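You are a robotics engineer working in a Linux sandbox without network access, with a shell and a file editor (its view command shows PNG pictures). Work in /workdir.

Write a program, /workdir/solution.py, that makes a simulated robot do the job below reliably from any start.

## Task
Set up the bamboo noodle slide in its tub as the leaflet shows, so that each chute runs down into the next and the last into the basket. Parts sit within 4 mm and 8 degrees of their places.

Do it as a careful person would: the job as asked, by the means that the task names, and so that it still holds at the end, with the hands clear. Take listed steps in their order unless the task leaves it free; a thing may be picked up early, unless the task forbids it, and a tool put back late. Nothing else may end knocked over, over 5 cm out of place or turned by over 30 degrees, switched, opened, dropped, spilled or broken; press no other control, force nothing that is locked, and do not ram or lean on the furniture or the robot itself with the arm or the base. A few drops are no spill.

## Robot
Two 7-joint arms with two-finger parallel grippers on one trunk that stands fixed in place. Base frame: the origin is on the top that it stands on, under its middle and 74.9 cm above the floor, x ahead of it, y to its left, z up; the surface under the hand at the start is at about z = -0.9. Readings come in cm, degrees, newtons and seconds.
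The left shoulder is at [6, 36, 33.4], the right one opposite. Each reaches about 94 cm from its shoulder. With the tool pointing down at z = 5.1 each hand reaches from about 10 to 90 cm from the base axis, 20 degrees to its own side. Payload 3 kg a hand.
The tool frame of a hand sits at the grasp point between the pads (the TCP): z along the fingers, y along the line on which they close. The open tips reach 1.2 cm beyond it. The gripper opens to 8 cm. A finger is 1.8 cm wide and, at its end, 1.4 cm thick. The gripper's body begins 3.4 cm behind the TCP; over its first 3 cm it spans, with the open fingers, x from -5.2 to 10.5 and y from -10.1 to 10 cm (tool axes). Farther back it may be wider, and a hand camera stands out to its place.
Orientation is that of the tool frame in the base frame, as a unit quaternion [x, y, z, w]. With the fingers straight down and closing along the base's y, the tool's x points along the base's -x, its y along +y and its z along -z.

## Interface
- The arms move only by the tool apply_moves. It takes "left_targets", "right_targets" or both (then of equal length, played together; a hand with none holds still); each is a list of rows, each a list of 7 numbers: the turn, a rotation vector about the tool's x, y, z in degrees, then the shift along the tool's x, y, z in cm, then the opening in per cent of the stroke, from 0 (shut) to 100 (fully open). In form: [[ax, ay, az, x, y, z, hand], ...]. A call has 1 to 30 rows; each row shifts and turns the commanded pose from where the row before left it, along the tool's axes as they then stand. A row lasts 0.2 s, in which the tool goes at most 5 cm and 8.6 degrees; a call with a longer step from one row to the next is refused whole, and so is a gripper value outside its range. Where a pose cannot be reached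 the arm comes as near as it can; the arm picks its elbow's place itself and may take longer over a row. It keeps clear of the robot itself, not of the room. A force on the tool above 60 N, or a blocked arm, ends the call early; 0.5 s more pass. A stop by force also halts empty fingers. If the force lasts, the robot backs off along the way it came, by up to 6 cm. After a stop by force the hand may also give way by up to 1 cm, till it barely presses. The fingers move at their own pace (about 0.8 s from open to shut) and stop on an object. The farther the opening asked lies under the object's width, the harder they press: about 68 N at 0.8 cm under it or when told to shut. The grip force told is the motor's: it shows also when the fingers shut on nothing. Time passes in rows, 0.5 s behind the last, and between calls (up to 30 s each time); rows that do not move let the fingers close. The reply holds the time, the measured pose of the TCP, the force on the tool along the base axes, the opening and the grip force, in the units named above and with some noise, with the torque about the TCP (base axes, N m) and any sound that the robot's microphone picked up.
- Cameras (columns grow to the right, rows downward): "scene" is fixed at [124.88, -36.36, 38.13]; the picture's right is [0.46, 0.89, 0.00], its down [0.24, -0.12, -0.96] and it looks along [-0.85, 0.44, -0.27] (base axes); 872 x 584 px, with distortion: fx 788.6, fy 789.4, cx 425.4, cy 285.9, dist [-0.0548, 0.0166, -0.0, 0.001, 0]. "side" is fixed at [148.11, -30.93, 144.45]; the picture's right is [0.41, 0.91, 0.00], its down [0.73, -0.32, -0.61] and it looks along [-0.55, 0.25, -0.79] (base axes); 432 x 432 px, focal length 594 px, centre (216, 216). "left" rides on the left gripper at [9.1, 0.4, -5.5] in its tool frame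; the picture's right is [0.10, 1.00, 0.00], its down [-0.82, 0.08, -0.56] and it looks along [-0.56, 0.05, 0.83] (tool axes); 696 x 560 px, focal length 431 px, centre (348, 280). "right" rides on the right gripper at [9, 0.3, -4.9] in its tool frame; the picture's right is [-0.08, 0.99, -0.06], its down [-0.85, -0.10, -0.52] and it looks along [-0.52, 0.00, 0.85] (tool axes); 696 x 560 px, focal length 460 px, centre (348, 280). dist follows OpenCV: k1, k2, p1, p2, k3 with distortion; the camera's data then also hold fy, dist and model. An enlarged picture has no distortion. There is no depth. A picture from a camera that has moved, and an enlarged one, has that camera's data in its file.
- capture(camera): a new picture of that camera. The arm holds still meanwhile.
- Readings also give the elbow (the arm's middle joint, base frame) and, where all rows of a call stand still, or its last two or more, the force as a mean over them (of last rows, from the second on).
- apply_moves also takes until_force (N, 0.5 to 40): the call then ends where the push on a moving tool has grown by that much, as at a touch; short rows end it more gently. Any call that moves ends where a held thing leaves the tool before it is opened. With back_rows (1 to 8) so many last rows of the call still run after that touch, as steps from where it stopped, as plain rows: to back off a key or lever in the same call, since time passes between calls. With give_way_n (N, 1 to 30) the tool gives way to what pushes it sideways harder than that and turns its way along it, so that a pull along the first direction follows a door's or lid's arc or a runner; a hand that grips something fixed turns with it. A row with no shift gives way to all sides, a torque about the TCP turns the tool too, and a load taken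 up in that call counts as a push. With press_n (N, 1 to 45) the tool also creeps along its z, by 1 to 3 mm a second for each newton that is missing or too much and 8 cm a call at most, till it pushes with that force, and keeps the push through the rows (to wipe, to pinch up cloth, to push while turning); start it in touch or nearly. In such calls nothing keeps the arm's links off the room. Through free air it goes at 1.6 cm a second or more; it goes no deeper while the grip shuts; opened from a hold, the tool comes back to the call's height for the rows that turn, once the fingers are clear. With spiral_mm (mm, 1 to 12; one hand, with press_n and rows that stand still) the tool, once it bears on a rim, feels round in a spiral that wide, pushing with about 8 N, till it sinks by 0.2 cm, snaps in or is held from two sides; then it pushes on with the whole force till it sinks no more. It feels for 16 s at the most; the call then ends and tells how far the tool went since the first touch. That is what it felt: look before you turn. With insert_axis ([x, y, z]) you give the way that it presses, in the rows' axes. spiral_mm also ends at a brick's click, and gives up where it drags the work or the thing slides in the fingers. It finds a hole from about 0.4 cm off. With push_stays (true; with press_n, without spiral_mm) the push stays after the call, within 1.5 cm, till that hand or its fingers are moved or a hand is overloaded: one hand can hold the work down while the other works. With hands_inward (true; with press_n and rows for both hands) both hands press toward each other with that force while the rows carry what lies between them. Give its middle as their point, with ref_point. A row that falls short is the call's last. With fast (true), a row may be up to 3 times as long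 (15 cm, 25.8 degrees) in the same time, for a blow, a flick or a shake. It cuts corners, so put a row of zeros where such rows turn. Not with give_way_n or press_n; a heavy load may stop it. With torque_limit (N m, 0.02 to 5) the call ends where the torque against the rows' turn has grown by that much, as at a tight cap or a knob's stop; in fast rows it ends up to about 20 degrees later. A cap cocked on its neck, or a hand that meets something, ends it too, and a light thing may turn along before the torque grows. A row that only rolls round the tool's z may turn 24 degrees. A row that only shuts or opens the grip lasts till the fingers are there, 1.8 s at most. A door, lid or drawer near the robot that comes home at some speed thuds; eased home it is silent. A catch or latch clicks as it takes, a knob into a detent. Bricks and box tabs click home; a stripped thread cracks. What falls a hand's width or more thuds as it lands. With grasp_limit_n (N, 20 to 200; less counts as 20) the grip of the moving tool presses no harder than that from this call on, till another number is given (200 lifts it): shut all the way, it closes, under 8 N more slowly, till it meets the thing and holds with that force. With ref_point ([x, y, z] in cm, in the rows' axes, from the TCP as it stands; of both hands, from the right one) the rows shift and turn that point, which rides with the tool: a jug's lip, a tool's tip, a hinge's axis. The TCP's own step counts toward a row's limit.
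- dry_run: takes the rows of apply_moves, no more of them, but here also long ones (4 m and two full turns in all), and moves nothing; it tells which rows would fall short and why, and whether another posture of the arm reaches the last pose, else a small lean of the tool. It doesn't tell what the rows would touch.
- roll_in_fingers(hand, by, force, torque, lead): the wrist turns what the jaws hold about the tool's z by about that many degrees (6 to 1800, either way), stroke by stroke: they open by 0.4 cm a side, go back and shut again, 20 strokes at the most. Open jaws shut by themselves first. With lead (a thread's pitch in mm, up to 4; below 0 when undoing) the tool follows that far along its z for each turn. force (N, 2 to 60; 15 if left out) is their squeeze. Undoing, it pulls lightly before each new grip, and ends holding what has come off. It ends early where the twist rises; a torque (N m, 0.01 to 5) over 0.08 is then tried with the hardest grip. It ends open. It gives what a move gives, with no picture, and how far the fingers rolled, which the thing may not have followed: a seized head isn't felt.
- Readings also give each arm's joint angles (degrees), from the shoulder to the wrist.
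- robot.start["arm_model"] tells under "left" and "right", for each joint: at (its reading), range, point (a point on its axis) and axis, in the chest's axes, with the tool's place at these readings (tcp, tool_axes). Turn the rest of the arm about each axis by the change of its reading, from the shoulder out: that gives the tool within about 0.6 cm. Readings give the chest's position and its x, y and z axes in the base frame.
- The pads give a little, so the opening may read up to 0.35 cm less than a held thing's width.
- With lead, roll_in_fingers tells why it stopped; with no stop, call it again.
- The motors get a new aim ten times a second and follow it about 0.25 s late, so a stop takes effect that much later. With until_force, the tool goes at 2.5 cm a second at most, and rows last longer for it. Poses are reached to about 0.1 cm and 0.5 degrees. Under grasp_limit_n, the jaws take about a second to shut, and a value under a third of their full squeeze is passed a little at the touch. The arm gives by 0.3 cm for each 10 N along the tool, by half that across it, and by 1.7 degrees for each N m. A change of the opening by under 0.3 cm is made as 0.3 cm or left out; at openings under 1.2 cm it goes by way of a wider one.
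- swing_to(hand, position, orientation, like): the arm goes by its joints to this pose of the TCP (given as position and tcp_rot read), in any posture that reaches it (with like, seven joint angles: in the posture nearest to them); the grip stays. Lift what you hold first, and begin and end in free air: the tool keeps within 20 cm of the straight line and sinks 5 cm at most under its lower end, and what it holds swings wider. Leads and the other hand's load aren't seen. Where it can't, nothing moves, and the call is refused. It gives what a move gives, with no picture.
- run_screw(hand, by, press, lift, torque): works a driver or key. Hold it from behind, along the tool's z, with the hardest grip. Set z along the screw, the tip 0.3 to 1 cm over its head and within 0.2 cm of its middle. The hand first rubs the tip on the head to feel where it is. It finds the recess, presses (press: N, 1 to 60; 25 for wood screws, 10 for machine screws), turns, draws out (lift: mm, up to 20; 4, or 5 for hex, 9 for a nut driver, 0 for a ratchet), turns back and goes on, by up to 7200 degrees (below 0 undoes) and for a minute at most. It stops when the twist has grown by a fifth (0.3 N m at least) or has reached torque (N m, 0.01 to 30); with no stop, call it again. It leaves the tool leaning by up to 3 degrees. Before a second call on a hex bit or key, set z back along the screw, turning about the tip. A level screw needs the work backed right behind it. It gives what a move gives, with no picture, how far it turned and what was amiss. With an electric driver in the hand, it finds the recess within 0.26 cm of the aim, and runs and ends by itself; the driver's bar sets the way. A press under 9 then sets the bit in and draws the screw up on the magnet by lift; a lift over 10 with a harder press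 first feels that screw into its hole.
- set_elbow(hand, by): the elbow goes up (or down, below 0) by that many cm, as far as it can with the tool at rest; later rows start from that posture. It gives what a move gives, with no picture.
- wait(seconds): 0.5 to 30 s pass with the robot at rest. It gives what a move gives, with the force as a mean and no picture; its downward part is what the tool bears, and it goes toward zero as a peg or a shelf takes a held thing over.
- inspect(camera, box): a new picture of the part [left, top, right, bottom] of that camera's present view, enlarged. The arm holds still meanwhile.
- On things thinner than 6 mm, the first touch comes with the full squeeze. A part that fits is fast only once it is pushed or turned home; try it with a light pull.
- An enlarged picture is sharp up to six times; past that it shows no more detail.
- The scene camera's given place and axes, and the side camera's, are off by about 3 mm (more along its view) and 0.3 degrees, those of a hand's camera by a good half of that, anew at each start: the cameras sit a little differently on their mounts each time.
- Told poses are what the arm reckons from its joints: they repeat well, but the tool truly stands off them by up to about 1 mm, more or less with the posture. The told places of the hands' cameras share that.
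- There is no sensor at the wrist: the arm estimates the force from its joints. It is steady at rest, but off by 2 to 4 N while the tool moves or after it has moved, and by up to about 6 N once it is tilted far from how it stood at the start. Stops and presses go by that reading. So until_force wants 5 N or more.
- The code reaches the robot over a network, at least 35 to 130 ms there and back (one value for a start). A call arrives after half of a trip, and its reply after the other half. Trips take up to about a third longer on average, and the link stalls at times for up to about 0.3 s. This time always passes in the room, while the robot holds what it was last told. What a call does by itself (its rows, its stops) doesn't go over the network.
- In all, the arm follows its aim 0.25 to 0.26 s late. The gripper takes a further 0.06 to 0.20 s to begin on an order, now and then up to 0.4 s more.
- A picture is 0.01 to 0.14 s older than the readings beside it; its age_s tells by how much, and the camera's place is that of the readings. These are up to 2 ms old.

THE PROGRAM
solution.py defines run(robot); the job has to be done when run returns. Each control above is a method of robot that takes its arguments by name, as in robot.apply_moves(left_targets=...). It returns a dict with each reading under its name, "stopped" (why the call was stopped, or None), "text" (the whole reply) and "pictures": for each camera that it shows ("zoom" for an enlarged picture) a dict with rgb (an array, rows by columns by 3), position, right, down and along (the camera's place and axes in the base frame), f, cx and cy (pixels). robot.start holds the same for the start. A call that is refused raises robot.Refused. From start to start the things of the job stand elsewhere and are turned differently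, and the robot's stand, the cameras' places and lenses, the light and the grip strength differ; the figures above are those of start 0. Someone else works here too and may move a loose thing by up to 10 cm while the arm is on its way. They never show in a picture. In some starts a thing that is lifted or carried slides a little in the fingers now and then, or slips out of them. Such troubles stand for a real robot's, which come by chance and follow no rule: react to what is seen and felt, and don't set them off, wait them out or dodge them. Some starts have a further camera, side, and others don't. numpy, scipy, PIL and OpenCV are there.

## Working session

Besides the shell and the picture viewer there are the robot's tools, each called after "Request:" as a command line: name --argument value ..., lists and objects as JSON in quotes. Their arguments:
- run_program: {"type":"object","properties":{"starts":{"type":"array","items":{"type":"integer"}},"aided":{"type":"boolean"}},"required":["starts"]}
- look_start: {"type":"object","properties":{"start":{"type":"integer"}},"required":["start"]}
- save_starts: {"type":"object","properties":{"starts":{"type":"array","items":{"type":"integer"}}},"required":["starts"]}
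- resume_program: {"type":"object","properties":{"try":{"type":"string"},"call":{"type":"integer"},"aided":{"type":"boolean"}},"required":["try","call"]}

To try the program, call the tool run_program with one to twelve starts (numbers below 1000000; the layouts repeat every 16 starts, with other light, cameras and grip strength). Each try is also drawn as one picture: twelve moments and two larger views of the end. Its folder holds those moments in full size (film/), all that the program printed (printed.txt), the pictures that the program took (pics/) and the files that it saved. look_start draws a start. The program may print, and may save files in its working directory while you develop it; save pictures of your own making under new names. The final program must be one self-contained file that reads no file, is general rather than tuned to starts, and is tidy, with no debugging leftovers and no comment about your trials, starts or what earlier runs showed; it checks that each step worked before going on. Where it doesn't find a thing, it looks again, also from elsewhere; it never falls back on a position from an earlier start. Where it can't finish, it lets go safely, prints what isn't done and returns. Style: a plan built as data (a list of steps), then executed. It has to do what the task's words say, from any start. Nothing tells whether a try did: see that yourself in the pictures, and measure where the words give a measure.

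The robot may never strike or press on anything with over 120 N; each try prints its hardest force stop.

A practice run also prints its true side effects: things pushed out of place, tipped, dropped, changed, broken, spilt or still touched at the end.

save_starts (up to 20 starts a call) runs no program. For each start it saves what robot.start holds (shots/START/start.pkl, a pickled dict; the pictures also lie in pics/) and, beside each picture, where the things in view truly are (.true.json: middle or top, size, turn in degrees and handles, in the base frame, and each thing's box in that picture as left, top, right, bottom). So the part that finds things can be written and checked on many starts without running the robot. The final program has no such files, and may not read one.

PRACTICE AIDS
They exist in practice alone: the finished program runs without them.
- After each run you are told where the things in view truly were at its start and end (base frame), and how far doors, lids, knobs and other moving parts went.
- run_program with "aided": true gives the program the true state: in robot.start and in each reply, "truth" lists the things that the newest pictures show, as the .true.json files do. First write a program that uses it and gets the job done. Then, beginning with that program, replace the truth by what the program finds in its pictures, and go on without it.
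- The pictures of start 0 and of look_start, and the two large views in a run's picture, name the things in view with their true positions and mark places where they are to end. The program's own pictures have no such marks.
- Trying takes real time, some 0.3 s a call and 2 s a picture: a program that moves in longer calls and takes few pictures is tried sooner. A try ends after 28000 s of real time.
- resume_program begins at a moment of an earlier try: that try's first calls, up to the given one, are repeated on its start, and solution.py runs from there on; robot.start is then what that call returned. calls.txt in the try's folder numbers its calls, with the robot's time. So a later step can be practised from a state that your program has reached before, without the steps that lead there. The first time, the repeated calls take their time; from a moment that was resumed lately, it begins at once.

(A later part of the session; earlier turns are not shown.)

View /workdir/tmp/m.png

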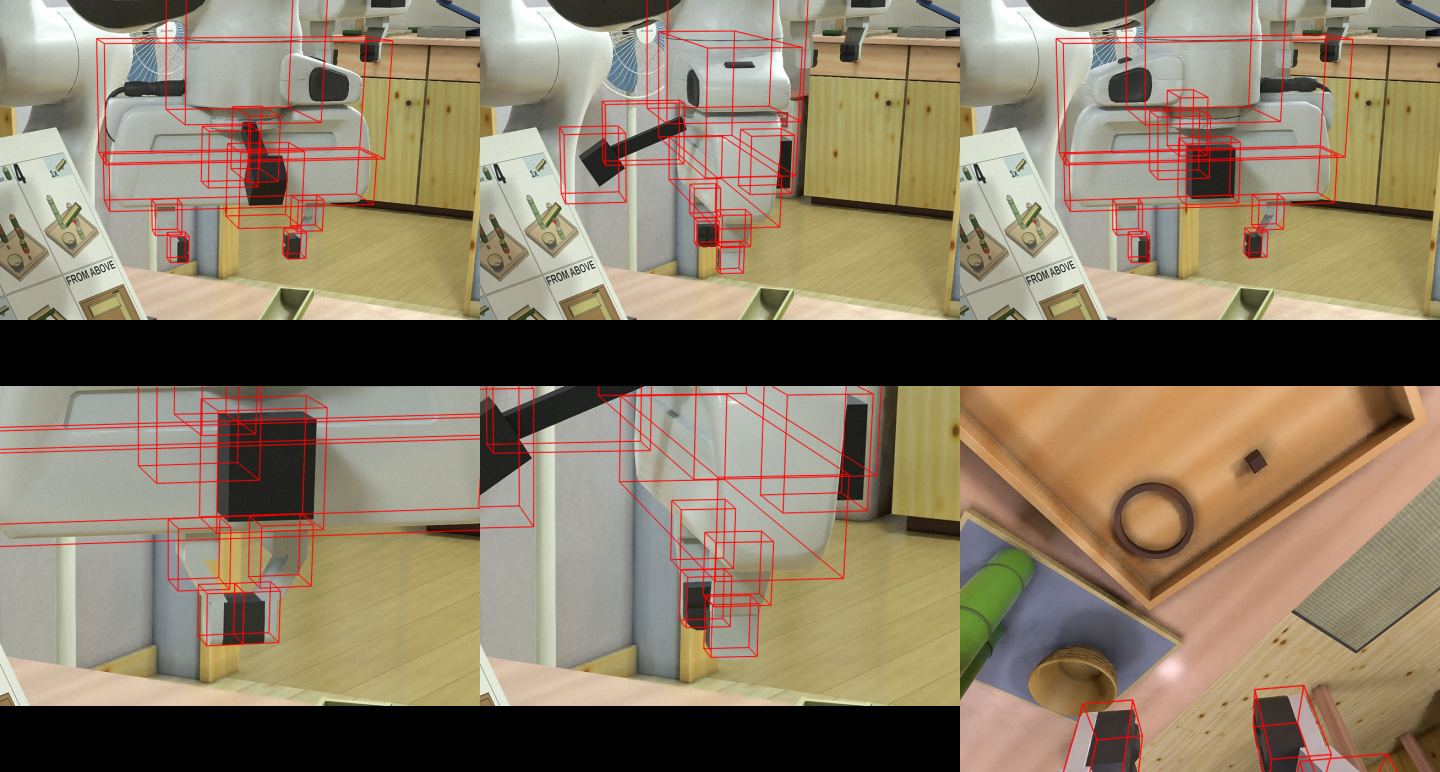

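Request:
run_program --starts '[0,17,2,3,20,5,6,23,9,13,30,47]'

```text
start 0: the program ran to its end; ended at 92 s after 50 calls; force stops 0; side effects: none; picture: runs/008_start0/film.png
truly, at the start (base frame, cm): noodle tub middle [44.0, 12.1, 0.6], turned 108.0 degrees; catch basket middle [60.2, -10.0, 1.8], turned 65.0 degrees; short bamboo post middle [60.7, -23.4, 2.9], turned 82.0 degrees; bamboo chute middle [49.3, 42.2, 2.7], turned 134.0 degrees; medium bamboo post middle [44.4, -8.7, 5.8], turned -104.0 degrees; bamboo chute middle [44.3, 37.5, 2.7], turned -55.0 degrees; tall bamboo post middle [52.0, -17.7, 8.6], turned -9.0 degrees; bamboo chute middle [30.1, 37.9, 2.7], turned 171.0 degrees; bamboo post board middle [56.4, -13.9, -0.5], turned 111.0 degrees; chute board middle [43.5, 39.7, -0.2], turned 114.0 degrees
truly, at the end (base frame, cm): noodle tub middle [44.0, 12.1, 0.6], turned 108.0 degrees; catch basket middle [60.2, -10.0, 1.8], turned 65.0 degrees; short bamboo post middle [60.7, -23.4, 2.9], turned 82.0 degrees; bamboo chute middle [49.3, 42.2, 2.7], turned 134.0 degrees; medium bamboo post middle [44.4, -8.7, 5.8], turned -104.0 degrees; bamboo chute middle [44.3, 37.5, 2.7], turned -55.0 degrees; tall bamboo post middle [52.0, -17.7, 8.6], turned -9.0 degrees; bamboo chute middle [30.1, 37.9, 2.7], turned 171.0 degrees; chute board middle [43.5, 39.7, -0.2], turned 114.0 degrees

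start 17: the program ran to its end; ended at 94 s after 50 calls; force stops 0; side effects: none; picture: runs/008_start17/film.png
truly, at the start (base frame, cm): noodle tub middle [50.4, 5.3, 1.4], turned 72.0 degrees; catch basket middle [60.0, -26.8, 2.6], turned -63.0 degrees; short bamboo post middle [52.1, -30.8, 3.7], turned -127.0 degrees; bamboo chute middle [66.9, 31.5, 3.5], turned -123.0 degrees; medium bamboo post middle [45.7, -16.0, 6.5], turned 98.0 degrees; bamboo chute middle [60.4, 35.8, 3.5], turned -123.0 degrees; tall bamboo post middle [38.8, -25.1, 9.2], turned -90.0 degrees; bamboo chute middle [36.0, 32.6, 2.7], turned -4.0 degrees; bamboo post board middle [49.2, -23.3, 0.3], turned 69.0 degrees; noodle slide leaflet middle [22.7, 4.5, 13.2], turned 78.0 degrees; chute board middle [60.3, 35.6, 0.7], turned 57.0 degrees
truly, at the end (base frame, cm): noodle tub middle [50.4, 5.3, 1.4], turned 72.0 degrees; catch basket middle [60.0, -26.8, 2.6], turned -63.0 degrees; short bamboo post middle [52.1, -30.8, 3.7], turned -127.0 degrees; bamboo chute middle [66.9, 31.5, 3.5], turned -123.0 degrees; medium bamboo post middle [45.7, -16.0, 6.5], turned 98.0 degrees; bamboo chute middle [60.4, 35.8, 3.5], turned -123.0 degrees; tall bamboo post middle [38.8, -25.1, 9.2], turned -90.0 degrees; bamboo chute middle [36.0, 32.6, 2.7], turned -4.0 degrees

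start 2: the program ran to its end; ended at 93 s after 49 calls; force stops 0; side effects: none; picture: runs/008_start2/film.png
truly, at the start (base frame, cm): noodle tub middle [50.1, 3.9, 1.4], turned 79.0 degrees; catch basket middle [53.6, -19.8, 2.8], turned 96.0 degrees; short bamboo post middle [44.8, -31.0, 3.9], turned 164.0 degrees; bamboo chute middle [66.0, 29.9, 3.6], turned -120.0 degrees; medium bamboo post middle [36.6, -23.9, 6.8], turned 64.0 degrees; bamboo chute middle [59.7, 36.9, 3.6], turned -123.0 degrees; tall bamboo post middle [38.4, -18.3, 9.7], turned -141.0 degrees; bamboo chute middle [38.0, 37.7, 2.8], turned 149.0 degrees; bamboo post board middle [48.0, -22.6, 0.3], turned 78.0 degrees
truly, at the end (base frame, cm): noodle tub middle [50.1, 3.9, 1.4], turned 79.0 degrees; catch basket middle [53.6, -19.8, 2.8], turned 96.0 degrees; short bamboo post middle [44.8, -31.0, 3.9], turned 164.0 degrees; bamboo chute middle [66.0, 29.9, 3.6], turned -120.0 degrees; medium bamboo post middle [36.6, -23.9, 6.8], turned 64.0 degrees; bamboo chute middle [59.7, 36.9, 3.6], turned -123.0 degrees; tall bamboo post middle [38.4, -18.3, 9.7], turned -141.0 degrees; bamboo chute middle [38.0, 37.7, 2.8], turned 149.0 degrees

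start 3: the program ran to its end; ended at 96 s after 50 calls; force stops 0; side effects: none; picture: runs/008_start3/film.png
truly, at the start (base frame, cm): noodle tub middle [47.7, 17.2, 0.6], turned 99.0 degrees; catch basket middle [46.5, -17.1, 1.8], turned -120.0 degrees; short bamboo post middle [57.7, -20.5, 2.9], turned -145.0 degrees; bamboo chute middle [46.6, 51.2, 2.7], turned 120.0 degrees; medium bamboo post middle [39.2, -1.3, 5.8], turned 5.0 degrees; bamboo chute middle [38.5, 45.4, 2.7], turned -67.0 degrees; tall bamboo post middle [47.1, -3.7, 8.6], turned 63.0 degrees; bamboo chute middle [30.5, 39.7, 2.7], turned -75.0 degrees; bamboo post board middle [50.1, -11.4, -0.6], turned 81.0 degrees; chute board middle [38.5, 45.4, -0.2], turned 113.0 degrees; noodle slide leaflet middle [16.3, 5.7, 12.3], turned 104.0 degrees
truly, at the end (base frame, cm): noodle tub middle [47.7, 17.2, 0.6], turned 99.0 degrees; catch basket middle [46.5, -17.1, 1.8], turned -120.0 degrees; short bamboo post middle [57.7, -20.5, 2.9], turned -145.0 degrees; bamboo chute middle [46.6, 51.2, 2.7], turned 120.0 degrees; medium bamboo post middle [39.2, -1.3, 5.8], turned 5.0 degrees; bamboo chute middle [38.5, 45.4, 2.7], turned -67.0 degrees; tall bamboo post middle [47.1, -3.7, 8.6], turned 63.0 degrees; bamboo chute middle [30.5, 39.7, 2.7], turned -75.0 degrees; chute board middle [38.5, 45.4, -0.2], turned 113.0 degrees

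start 20: the program ran to its end; ended at 95 s after 50 calls; force stops 0; side effects: none; picture: runs/008_start20/film.png
truly, at the start (base frame, cm): noodle tub middle [50.4, 16.0, 0.9], turned 87.0 degrees; catch basket middle [61.2, -8.1, 2.1], turned 50.0 degrees; short bamboo post middle [50.5, -20.3, 3.1], turned 180.0 degrees; bamboo chute middle [60.2, 42.0, 2.9], turned 84.0 degrees; medium bamboo post middle [44.3, -12.6, 6.0], turned -39.0 degrees; bamboo chute middle [52.3, 43.9, 2.9], turned -102.0 degrees; tall bamboo post middle [42.7, -17.5, 8.8], turned -113.0 degrees; bamboo chute middle [35.4, 41.5, 2.2], turned -16.0 degrees; bamboo post board middle [51.7, -13.9, -0.3], turned 87.0 degrees; chute board middle [52.3, 43.8, 0.1], turned 78.0 degrees; noodle slide leaflet middle [22.2, 8.1, 12.6], turned 96.0 degrees
truly, at the end (base frame, cm): noodle tub middle [50.4, 16.0, 0.9], turned 87.0 degrees; catch basket middle [61.2, -8.1, 2.1], turned 50.0 degrees; short bamboo post middle [50.5, -20.3, 3.1], turned 180.0 degrees; bamboo chute middle [60.2, 42.0, 2.9], turned 84.0 degrees; medium bamboo post middle [44.3, -12.6, 6.0], turned -39.0 degrees; bamboo chute middle [52.3, 43.9, 2.9], turned -102.0 degrees; tall bamboo post middle [42.7, -17.5, 8.8], turned -113.0 degrees; bamboo chute middle [35.4, 41.5, 2.2], turned -16.0 degrees; chute board middle [52.3, 43.8, 0.1], turned 78.0 degrees

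start 5: the program ran to its end; ended at 94 s after 50 calls; force stops 0; side effects: none; picture: runs/008_start5/film.png
truly, at the start (base frame, cm): noodle tub middle [49.3, 12.1, 0.9], turned 29.0 degrees; catch basket middle [61.6, -14.2, 2.1], turned 157.0 degrees; short bamboo post middle [41.2, -24.7, 3.2], turned 100.0 degrees; bamboo chute middle [52.6, 42.7, 2.9], turned -79.0 degrees; medium bamboo post middle [50.0, -10.1, 6.0], turned 60.0 degrees; bamboo chute middle [44.6, 39.0, 2.9], turned 97.0 degrees; tall bamboo post middle [44.1, -7.9, 8.9], turned 107.0 degrees; bamboo chute middle [34.3, 39.4, 2.9], turned -66.0 degrees; bamboo post board middle [52.9, -17.0, -0.3], turned 85.0 degrees; chute board middle [44.5, 41.1, 0.1], turned 101.0 degrees; noodle slide leaflet middle [19.7, 6.8, 12.6], turned 93.0 degrees
truly, at the end (base frame, cm): noodle tub middle [49.3, 12.1, 0.9], turned 29.0 degrees; catch basket middle [61.6, -14.2, 2.1], turned 157.0 degrees; short bamboo post middle [41.2, -24.7, 3.2], turned 100.0 degrees; bamboo chute middle [52.6, 42.7, 2.9], turned -79.0 degrees; medium bamboo post middle [50.0, -10.1, 6.0], turned 60.0 degrees; bamboo chute middle [44.6, 39.0, 2.9], turned 97.0 degrees; tall bamboo post middle [44.1, -7.9, 8.9], turned 107.0 degrees; bamboo chute middle [34.3, 39.4, 2.9], turned -66.0 degrees; chute board middle [44.5, 41.1, 0.1], turned 101.0 degrees

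start 6: the program ran to its end; ended at 94 s after 50 calls; force stops 0; side effects: none; picture: runs/008_start6/film.png
truly, at the start (base frame, cm): noodle tub middle [49.6, 13.6, 0.8], turned 92.0 degrees; catch basket middle [65.0, -14.8, 2.0], turned 35.0 degrees; short bamboo post middle [45.5, -28.3, 3.1], turned -123.0 degrees; bamboo chute middle [60.4, 41.9, 2.8], turned 91.0 degrees; medium bamboo post middle [44.0, -12.7, 6.0], turned 141.0 degrees; bamboo chute middle [49.4, 41.8, 2.8], turned -93.0 degrees; tall bamboo post middle [50.6, -10.5, 8.9], turned 78.0 degrees; bamboo chute middle [22.7, 39.3, 2.1], turned 159.0 degrees; bamboo post board middle [55.2, -17.8, -0.4], turned 102.0 degrees; chute board middle [51.8, 42.4, -0.1], turned 88.0 degrees
truly, at the end (base frame, cm): noodle tub middle [49.6, 13.6, 0.8], turned 92.0 degrees; catch basket middle [65.0, -14.8, 2.0], turned 35.0 degrees; short bamboo post middle [45.5, -28.3, 3.1], turned -123.0 degrees; bamboo chute middle [60.4, 41.9, 2.8], turned 91.0 degrees; medium bamboo post middle [44.0, -12.7, 6.0], turned 141.0 degrees; bamboo chute middle [49.4, 41.8, 2.8], turned -93.0 degrees; tall bamboo post middle [50.6, -10.5, 8.9], turned 78.0 degrees; bamboo chute middle [22.7, 39.3, 2.1], turned 159.0 degrees; chute board middle [51.8, 42.4, -0.1], turned 88.0 degrees

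start 23: the program ran to its end; ended at 93 s after 50 calls; force stops 0; side effects: none; picture: runs/008_start23/film.png
truly, at the start (base frame, cm): noodle tub middle [50.8, 14.0, 1.1], turned 74.0 degrees; catch basket middle [57.6, -9.4, 2.3], turned 85.0 degrees; short bamboo post middle [49.5, -24.1, 3.5], turned -165.0 degrees; bamboo chute middle [64.7, 36.8, 3.2], turned -62.0 degrees; medium bamboo post middle [41.2, -18.4, 6.5], turned 115.0 degrees; bamboo chute middle [52.2, 41.3, 3.2], turned -100.0 degrees; tall bamboo post middle [45.2, -6.0, 9.5], turned -157.0 degrees; bamboo chute middle [40.4, 43.2, 2.4], turned 85.0 degrees; bamboo post board middle [53.3, -16.2, -0.2], turned 91.0 degrees; chute board middle [54.5, 41.1, 0.2], turned 68.0 degrees
truly, at the end (base frame, cm): noodle tub middle [50.8, 14.0, 1.1], turned 74.0 degrees; catch basket middle [57.6, -9.4, 2.3], turned 85.0 degrees; short bamboo post middle [49.5, -24.1, 3.5], turned -165.0 degrees; bamboo chute middle [64.7, 36.8, 3.2], turned -62.0 degrees; medium bamboo post middle [41.2, -18.4, 6.5], turned 115.0 degrees; bamboo chute middle [52.2, 41.3, 3.2], turned -100.0 degrees; tall bamboo post middle [45.2, -6.0, 9.5], turned -157.0 degrees; bamboo chute middle [40.4, 43.2, 2.4], turned 85.0 degrees; chute board middle [54.5, 41.1, 0.2], turned 68.0 degrees

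start 9: the program ran to its end; ended at 94 s after 50 calls; force stops 0; side effects: none; picture: runs/008_start9/film.png
truly, at the start (base frame, cm): noodle tub middle [49.2, -2.7, 1.5], turned 79.0 degrees; catch basket middle [54.2, -27.4, 2.7], turned -115.0 degrees; short bamboo post middle [41.6, -39.4, 3.9], turned -166.0 degrees; bamboo chute middle [66.7, 28.8, 3.7], turned 82.0 degrees; medium bamboo post middle [38.8, -19.2, 7.1], turned 135.0 degrees; bamboo chute middle [56.5, 24.3, 3.7], turned 90.0 degrees; tall bamboo post middle [35.6, -31.4, 10.2], turned -139.0 degrees; bamboo chute middle [46.8, 29.7, 3.7], turned -138.0 degrees; bamboo post board middle [46.5, -30.9, 0.2], turned 78.0 degrees; noodle slide leaflet middle [20.4, -4.5, 13.0], turned 74.0 degrees; chute board middle [56.5, 24.5, 0.5], turned 79.0 degrees
truly, at the end (base frame, cm): noodle tub middle [49.2, -2.7, 1.5], turned 79.0 degrees; catch basket middle [54.2, -27.4, 2.7], turned -115.0 degrees; short bamboo post middle [41.6, -39.4, 3.9], turned -166.0 degrees; bamboo chute middle [66.7, 28.8, 3.7], turned 82.0 degrees; medium bamboo post middle [38.8, -19.2, 7.1], turned 135.0 degrees; bamboo chute middle [56.5, 24.3, 3.7], turned 90.0 degrees; tall bamboo post middle [35.6, -31.4, 10.2], turned -139.0 degrees; bamboo chute middle [46.8, 29.7, 3.7], turned -138.0 degrees; bamboo post board middle [46.5, -30.9, 0.2], turned 78.0 degrees

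start 13: the program ran to its end; ended at 92 s after 50 calls; force stops 0; side effects: none; picture: runs/008_start13/film.png
truly, at the start (base frame, cm): noodle tub middle [43.0, 15.5, 0.8], turned 108.0 degrees; catch basket middle [57.5, -8.5, 2.0], turned -23.0 degrees; short bamboo post middle [59.2, -16.7, 3.2], turned -86.0 degrees; bamboo chute middle [52.5, 44.5, 3.0], turned 79.0 degrees; medium bamboo post middle [37.6, -8.5, 6.1], turned 150.0 degrees; bamboo chute middle [38.9, 47.5, 3.0], turned 92.0 degrees; tall bamboo post middle [37.7, -15.1, 9.0], turned 84.0 degrees; bamboo chute middle [23.1, 47.0, 1.2], turned 133.0 degrees; bamboo post board middle [48.4, -11.8, -0.4], turned 103.0 degrees
truly, at the end (base frame, cm): noodle tub middle [43.0, 15.5, 0.8], turned 108.0 degrees; catch basket middle [57.5, -8.5, 2.0], turned -23.0 degrees; short bamboo post middle [59.2, -16.7, 3.2], turned -86.0 degrees; bamboo chute middle [52.5, 44.5, 3.0], turned 79.0 degrees; medium bamboo post middle [37.6, -8.5, 6.1], turned 150.0 degrees; bamboo chute middle [38.9, 47.5, 3.0], turned 92.0 degrees; tall bamboo post middle [37.7, -15.1, 9.0], turned 84.0 degrees; bamboo chute middle [23.1, 47.0, 1.2], turned 133.0 degrees; chute board middle [40.7, 45.7, 0.0], turned 99.0 degrees

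start 30: the program ran to its end; ended at 92 s after 49 calls; force stops 0; side effects: none; picture: runs/008_start30/film.png
truly, at the start (base frame, cm): noodle tub middle [50.3, 1.4, 1.5], turned 83.0 degrees; catch basket middle [57.5, -20.1, 2.7], turned 34.0 degrees; short bamboo post middle [61.4, -38.5, 3.9], turned 71.0 degrees; bamboo chute middle [63.4, 35.3, 3.7], turned 78.0 degrees; medium bamboo post middle [43.5, -23.3, 6.9], turned -100.0 degrees; bamboo chute middle [53.6, 33.6, 3.7], turned 104.0 degrees; tall bamboo post middle [48.0, -32.5, 10.0], turned 159.0 degrees; bamboo chute middle [36.7, 31.8, 1.8], turned 101.0 degrees; bamboo post board middle [53.2, -27.4, 0.2], turned 79.0 degrees; noodle slide leaflet middle [21.6, 3.4, 13.1], turned 98.0 degrees; chute board middle [53.6, 33.7, 0.6], turned 104.0 degrees
truly, at the end (base frame, cm): noodle tub middle [50.3, 1.4, 1.5], turned 83.0 degrees; catch basket middle [57.5, -20.1, 2.7], turned 34.0 degrees; short bamboo post middle [61.4, -38.5, 3.9], turned 71.0 degrees; bamboo chute middle [63.4, 35.3, 3.7], turned 78.0 degrees; medium bamboo post middle [43.5, -23.3, 6.9], turned -100.0 degrees; bamboo chute middle [53.6, 33.6, 3.7], turned 104.0 degrees; tall bamboo post middle [48.0, -32.5, 10.0], turned 159.0 degrees; bamboo chute middle [36.7, 31.8, 1.8], turned 101.0 degrees; chute board middle [53.6, 33.7, 0.6], turned 104.0 degrees

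start 47: the program ran to its end; ended at 94 s after 50 calls; force stops 0; side effects: none; picture: runs/008_start47/film.png
truly, at the start (base frame, cm): noodle tub middle [51.0, 8.3, 1.3], turned 78.0 degrees; catch basket middle [59.5, -19.6, 2.6], turned -18.0 degrees; short bamboo post middle [69.2, -34.8, 1.5], turned 36.0 degrees; bamboo chute middle [55.1, 40.9, 3.4], turned 94.0 degrees; medium bamboo post middle [49.1, -21.3, 6.6], turned -84.0 degrees; bamboo chute middle [48.7, 39.8, 3.4], turned 99.0 degrees; tall bamboo post middle [48.1, -12.4, 9.5], turned -174.0 degrees; bamboo chute middle [37.1, 41.3, 3.4], turned -72.0 degrees; bamboo post board middle [54.5, -20.3, 0.1], turned 89.0 degrees
truly, at the end (base frame, cm): noodle tub middle [51.0, 8.3, 1.3], turned 78.0 degrees; catch basket middle [59.5, -19.6, 2.6], turned -18.0 degrees; short bamboo post middle [69.2, -34.8, 1.5], turned 36.0 degrees; bamboo chute middle [55.1, 40.9, 3.4], turned 94.0 degrees; medium bamboo post middle [49.1, -21.3, 6.6], turned -84.0 degrees; bamboo chute middle [48.7, 39.8, 3.4], turned 99.0 degrees; tall bamboo post middle [48.1, -12.4, 9.5], turned -174.0 degrees; bamboo chute middle [37.1, 41.3, 3.4], turned -72.0 degrees; chute board middle [48.7, 39.9, 0.5], turned 99.0 degrees
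```

```bash
cd /workdir && ls . src dev runs && cat src/00_head.py src/10_mesh.py src/20_parts.py
```

```text
.:
dev
leaf.py
mont.py
pics
runs
shots
solution.py
src
start0
tmp
truth.py

dev:
base0.py
dims.json
dims.py
dims_fit.json
kin0.py
survey_run.py
t_hand.py

runs:
002_start13
004_start16
005_start14
006_start15
007_start31
008_start0
008_start13
008_start17
008_start2
008_start20
008_start23
008_start3
008_start30
008_start47
008_start5
008_start6
008_start9

src:
00_head.py
10_mesh.py
20_parts.py
30_fit.py
50_motion.py
"""Sets up the bamboo noodle slide in its tub, in the order of the leaflet.

The parts are found by fitting meshes of them to the edges in the pictures. Every move is first played through
on a model of the arm and checked for room. Lengths are in cm, angles in degrees, poses are 4 x 4 matrices.
"""
import itertools
from dataclasses import dataclass

import cv2
import numpy as np
from scipy import ndimage
from scipy.spatial import ConvexHull, cKDTree
from scipy.spatial.transform import Rotation


class Trouble(Exception):
    """A step did not work out; the program looks again and retries."""


# ---------------------------------------------------------------- poses

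UP = np.array([0.0, 0.0, 1.0])


def pose(rotation=None, position=(0, 0, 0)):
    T = np.eye(4)
    if rotation is not None:
        T[:3, :3] = rotation
    T[:3, 3] = position
    return T


def shift(x=0.0, y=0.0, z=0.0):
    return pose(None, (x, y, z))


def spin(vector):
    """Rotation matrix of a rotation vector in radians."""
    return cv2.Rodrigues(np.asarray(vector, float))[0]


def spin_of(matrix):
    return Rotation.from_matrix(matrix[:3, :3]).as_rotvec()


def turn(axis, degrees):
    return pose(spin(np.eye(3)["xyz".index(axis)] * np.radians(degrees)))


def inverse(T):
    return pose(T[:3, :3].T, -T[:3, :3].T @ T[:3, 3])


def carry(T, points):
    return np.asarray(points, float) @ T[:3, :3].T + T[:3, 3]


def unit(v):
    return v / np.maximum(np.linalg.norm(v, axis=-1, keepdims=True), 1e-12)


def angle(a, b):
    return float(np.degrees(np.arccos(np.clip(unit(a) @ unit(b), -1, 1))))


def heading(v):
    return float(np.degrees(np.arctan2(v[1], v[0])))


def wrap(degrees, period=360.0):
    return (degrees + period / 2) % period - period / 2


def apart(A, B):
    """Distance and angle between two poses."""
    cosine = (np.trace(A[:3, :3].T @ B[:3, :3]) - 1) / 2
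    return float(np.linalg.norm(A[:3, 3] - B[:3, 3])), float(np.degrees(np.arccos(np.clip(cosine, -1, 1))))


DOWN = turn("y", 180)


# ---------------------------------------------------------------- meshes

PLAIN, GREEN, DARK = 0, 1, 2


def circle(radius, z, sides=32):
    a = np.arange(sides) * 2 * np.pi / sides
    return np.c_[radius * np.cos(a), radius * np.sin(a), np.full(sides, z)]


def rectangle(half_x, half_y, z):
    return np.array([[1, -1, 1], [1, 1, 1], [-1, 1, 1], [-1, -1, 1]]) * [half_x, half_y, float(z)]


def loft(loops, paint=PLAIN, at=None, closed=True):
    """Faces (quad, paint) between successive loops; paint is one value or one for each band."""
    faces = []
    for low, high, colour in zip(loops, loops[1:], np.broadcast_to(paint, len(loops) - 1)):
        for i in range(len(low) - (not closed)):
            j = (i + 1) % len(low)
            quad = np.array([low[i], low[j], high[j], high[i]])
            faces.append((quad if at is None else carry(at, quad), colour))
    return faces


def lathe(profile, paint=PLAIN, at=None):
    return loft([circle(r, z) for r, z in profile], paint, at)


def block(half_x, half_y, height, chamfer=0.0, paint=PLAIN, at=None):
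    loops = [rectangle(half_x, half_y, 0), rectangle(half_x, half_y, height - chamfer)]
    if chamfer:
        loops.append(rectangle(half_x - chamfer, half_y - chamfer, height))
    if at is not None:
        loops = [carry(at, loop) for loop in loops]
    return loft(loops, paint) + [(loops[0][::-1], paint), (loops[-1], paint)]


class Shape:
    """A mesh of quads, with points along its edges and a cloud of points on its faces."""

    def __init__(self, faces, step=0.4):
        self.quads = q = np.array([quad for quad, _ in faces])
        self.paint = np.array([paint for _, paint in faces])
        area = np.cross(q[:, 2] - q[:, 0], q[:, 3] - q[:, 1]) / 2
        self.normals = unit(area)
        self.corners = np.unique(q.reshape(-1, 3).round(4), axis=0)
        self.middle = (self.corners.min(0) + self.corners.max(0)) / 2
        self.radius = np.linalg.norm(self.corners - self.middle, axis=1).max()
        self._sample_edges(step)
        self._sample_faces(np.linalg.norm(area, axis=1), step)

    def _sample_edges(self, step):
        sides = {}
        for face, corner in itertools.product(range(len(self.quads)), range(4)):
            ends = frozenset(tuple(self.quads[face, k % 4].round(4)) for k in (corner, corner + 1))
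            if len(ends) == 2:
                sides.setdefault(ends, []).append((face, corner))
        rows = []
        for ends, users in sides.items():
            length = np.linalg.norm(np.subtract(*ends))
            count = int(np.ceil(max(length / step, min(length, 1.4) / 0.25)))
            rows += [(*users[0], users[-1][0], (k + 0.5) / count) for k in range(count)]
        self.samples = rows = np.array(rows)
        face, corner, other = rows[:, :3].astype(int).T
        a, b = self.quads[face, corner], self.quads[face, (corner + 1) % 4]
        self.edge_points, self.edge_ways = a + (b - a) * rows[:, 3:], unit(b - a)
        self.edge_faces = np.c_[face, other]
        bent = np.sum(self.normals[face] * self.normals[other], 1) < 0.8
        self.edge_shows = (self.paint[face] != self.paint[other]) | (bent & (self.paint[face] == PLAIN))

    def _sample_faces(self, area, step):
        count = int(area.sum() / step ** 2)
        k = np.arange(count) + 0.5
        self.cloud_faces = np.searchsorted(np.cumsum(area), k * area.sum() / count)
        u, v = (k * 0.754878 % 1)[:, None], (k * 0.569840 % 1)[:, None]
        q = self.quads[self.cloud_faces]
        self.cloud = (q[:, 0] * (1 - u) + q[:, 1] * u) * (1 - v) + (q[:, 3] * (1 - u) + q[:, 2] * u) * v

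    def facing(self, eye):
        return np.sum(self.normals * unit(eye - self.quads.mean(1)), 1)

    def hides(self, eye, points, slack=0.05):
        """Which of the points lie behind this mesh, seen from the eye."""
        hidden = np.zeros(len(points), bool)
        reach = np.linalg.norm(points - eye, axis=1)
        rays = (points - eye) / reach[:, None]
        near = np.flatnonzero(np.linalg.norm(np.cross(rays, self.middle - eye), axis=1) < self.radius)
        if len(near):
            front = self.facing(eye) > 0
            q, normals = self.quads[front] - eye, self.normals[front]
            walls = np.cross(np.roll(q, -1, 1), q)
            inside = np.ones((len(near), len(q)), bool)
            for k in range(4):
                inside &= rays[near] @ walls[:, k].T >= -1e-9
            ray, face = np.nonzero(inside)
            ray = near[ray]
            depth = np.sum(normals[face] * q[face, 0], 1) / np.minimum(np.sum(normals[face] * rays[ray], 1), -1e-9)
            hidden[ray[depth < reach[ray] - slack]] = True
        return hidden

    def outline(self, eye):
        """The edge points seen from the eye: their numbers and the paints to their left and right."""
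        front = (self.facing(eye) > 0)[self.edge_faces]
        index = np.flatnonzero((front[:, 0] != front[:, 1]) | (self.edge_shows & front.any(1)))
        index = index[~self.hides(eye, self.edge_points[index])]
        return index, np.where(front[index], self.paint[self.edge_faces[index]], PLAIN)

    def skin(self, eye, most=150):
        """Some cloud points that are seen squarely from the eye, and their paints."""
        index = np.flatnonzero(self.facing(eye)[self.cloud_faces] > 0.4)
        index = index[::len(index) // most + 1]
        index = index[~self.hides(eye, self.cloud[index])]
        return self.cloud[index], self.paint[self.cloud_faces[index]]


class Thing:
    """A shape at a size and a pose."""

    def __init__(self, kind, shape, T, size=1.0):
        self.kind, self.shape, self.T, self.size = kind, shape, T, size
        self.score = 0.0

    def at(self, T):
        return Thing(self.kind, self.shape, T, self.size)

    def outward(self, points):
        return carry(self.T, np.asarray(points, float) * self.size)

    def inward(self, points):
        return carry(inverse(self.T), points) / self.size

    def hides(self, eye, points):
        return self.shape.hides(self.inward(eye), self.inward(points), 0.3)

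    @property
    def middle(self):
        return self.outward(self.shape.middle)

    @property
    def corners(self):
        return self.outward(self.shape.corners)

    @property
    def cloud(self):
        return np.r_[self.outward(self.shape.cloud), self.corners]

    @property
    def tilt(self):
        return angle(self.T[:3, 2], UP)


# ---------------------------------------------------------------- the kit, at size 1

TUB_FLOOR = 1.2
RING = (-7.63, -6.0)
PEGS = {"tall": (-1.51, 7.51), "medium": (7.5, 2.1), "short": (2.1, -7.0)}
SHOULDER = {"tall": 16.62, "medium": 10.82, "short": 5.02}
PIPE = shift(z=4.05) @ turn("y", 8)     # a chute's trough, seen from its socket; it runs down along x
BOARD = 0.8                             # thickness of the boards that the parts are laid out on


def tub_shape():
    loops = [rectangle(13.5, 12, 0), rectangle(13.5, 12, 3.17), rectangle(12.74, 11.24, 3.17),
             rectangle(12.74, 11.24, TUB_FLOOR)]
    faces = loft(loops) + [(rectangle(12.75, 11.25, TUB_FLOOR), PLAIN)]
    faces += lathe([(2.9, 0), (3.41, 0), (3.41, 0.7), (2.9, 0.7), (2.9, 0)], DARK, shift(*RING, TUB_FLOOR))
    for peg in PEGS.values():
        faces += block(0.6, 0.6, 1.35, 0.16, DARK, shift(*peg, TUB_FLOOR))
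    return Shape(faces, 0.7)


def post_shape(height):
    profile, paint = [(0, 0), (1.65, 0), (1.8, 0.1)], [GREEN, GREEN]
    for node in np.arange(3.0, height, 5.81):
        profile += [(1.8, node - 0.165), (1.88, node), (1.8, node + 0.165)]
        paint += [GREEN, DARK, DARK]
    profile += [(1.8, height - 0.1), (1.65, height), (0, height)]
    return Shape(lathe(profile, paint + [GREEN, GREEN, PLAIN]) + block(0.6, 0.6, 1.29, 0.16, at=shift(z=height)))


def basket_shape():
    return Shape(lathe([(0, 0), (2.53, 0), (2.53, 0.75), (3.1, 1.0), (3.8, 2.0), (4.25, 3.0), (4.52, 4.07),
                        (3.95, 3.0), (3.45, 2.0), (2.5, 0.75), (0, 0.75)], [PLAIN] * 9 + [DARK]))


def chute_shape():
    def section(radius, x):
        a = np.r_[np.pi, np.linspace(np.pi, 2 * np.pi, 17), 2 * np.pi]
        points = np.c_[np.full(19, x), radius * np.cos(a), radius * np.sin(a)]
        points[[0, -1] if radius else slice(None), 2] = 0.59
        return carry(PIPE, points)

    trough = [section(1.85, -8.5), section(2.2, -8.5), section(2.2, 8.5), section(1.85, 8.5)]
    wall = [section(0, -8.31), section(1.85, -8.31), section(1.85, -7.9), section(0, -7.9)]
    faces = loft(trough + trough[:1], [PLAIN, GREEN, PLAIN, PLAIN], closed=False)
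    faces += loft(wall[:2], closed=False) + loft(wall[2:], closed=False)
    for loops in (trough, wall):
        faces += [(np.array(loops)[:, 0], PLAIN), (np.array(loops)[::-1, -1], PLAIN)]
    return Shape(faces + block(1.4, 1.2, 1.94))


SHAPES = {"tub": tub_shape(), "basket": basket_shape(), "chute": chute_shape(),
          "leaflet": Shape(block(0.15, 21, 30, at=shift(9.5) @ turn("y", -28)), 1.0),
          **{name: post_shape(height) for name, height in SHOULDER.items()}}

# How the parts may lie when they don't stand.
FALLEN = {"basket": [turn("x", roll) for roll in (20, 45, 160, 180)],
          "chute": [turn("x", roll) @ turn("y", -8) for roll in (76, -76, 180, 35, -35, 125, -125)],
          **{name: [turn("y", pitch) for pitch in (90, 75, 105, 20)] for name in SHOULDER}}


def resting(thing, x, y, floor):
    """The thing, turned as it is, with its origin over x, y and its lowest point on the floor."""
    return thing.at(shift(x - thing.T[0, 3], y - thing.T[1, 3], floor - thing.corners[:, 2].min()) @ thing.T)
```

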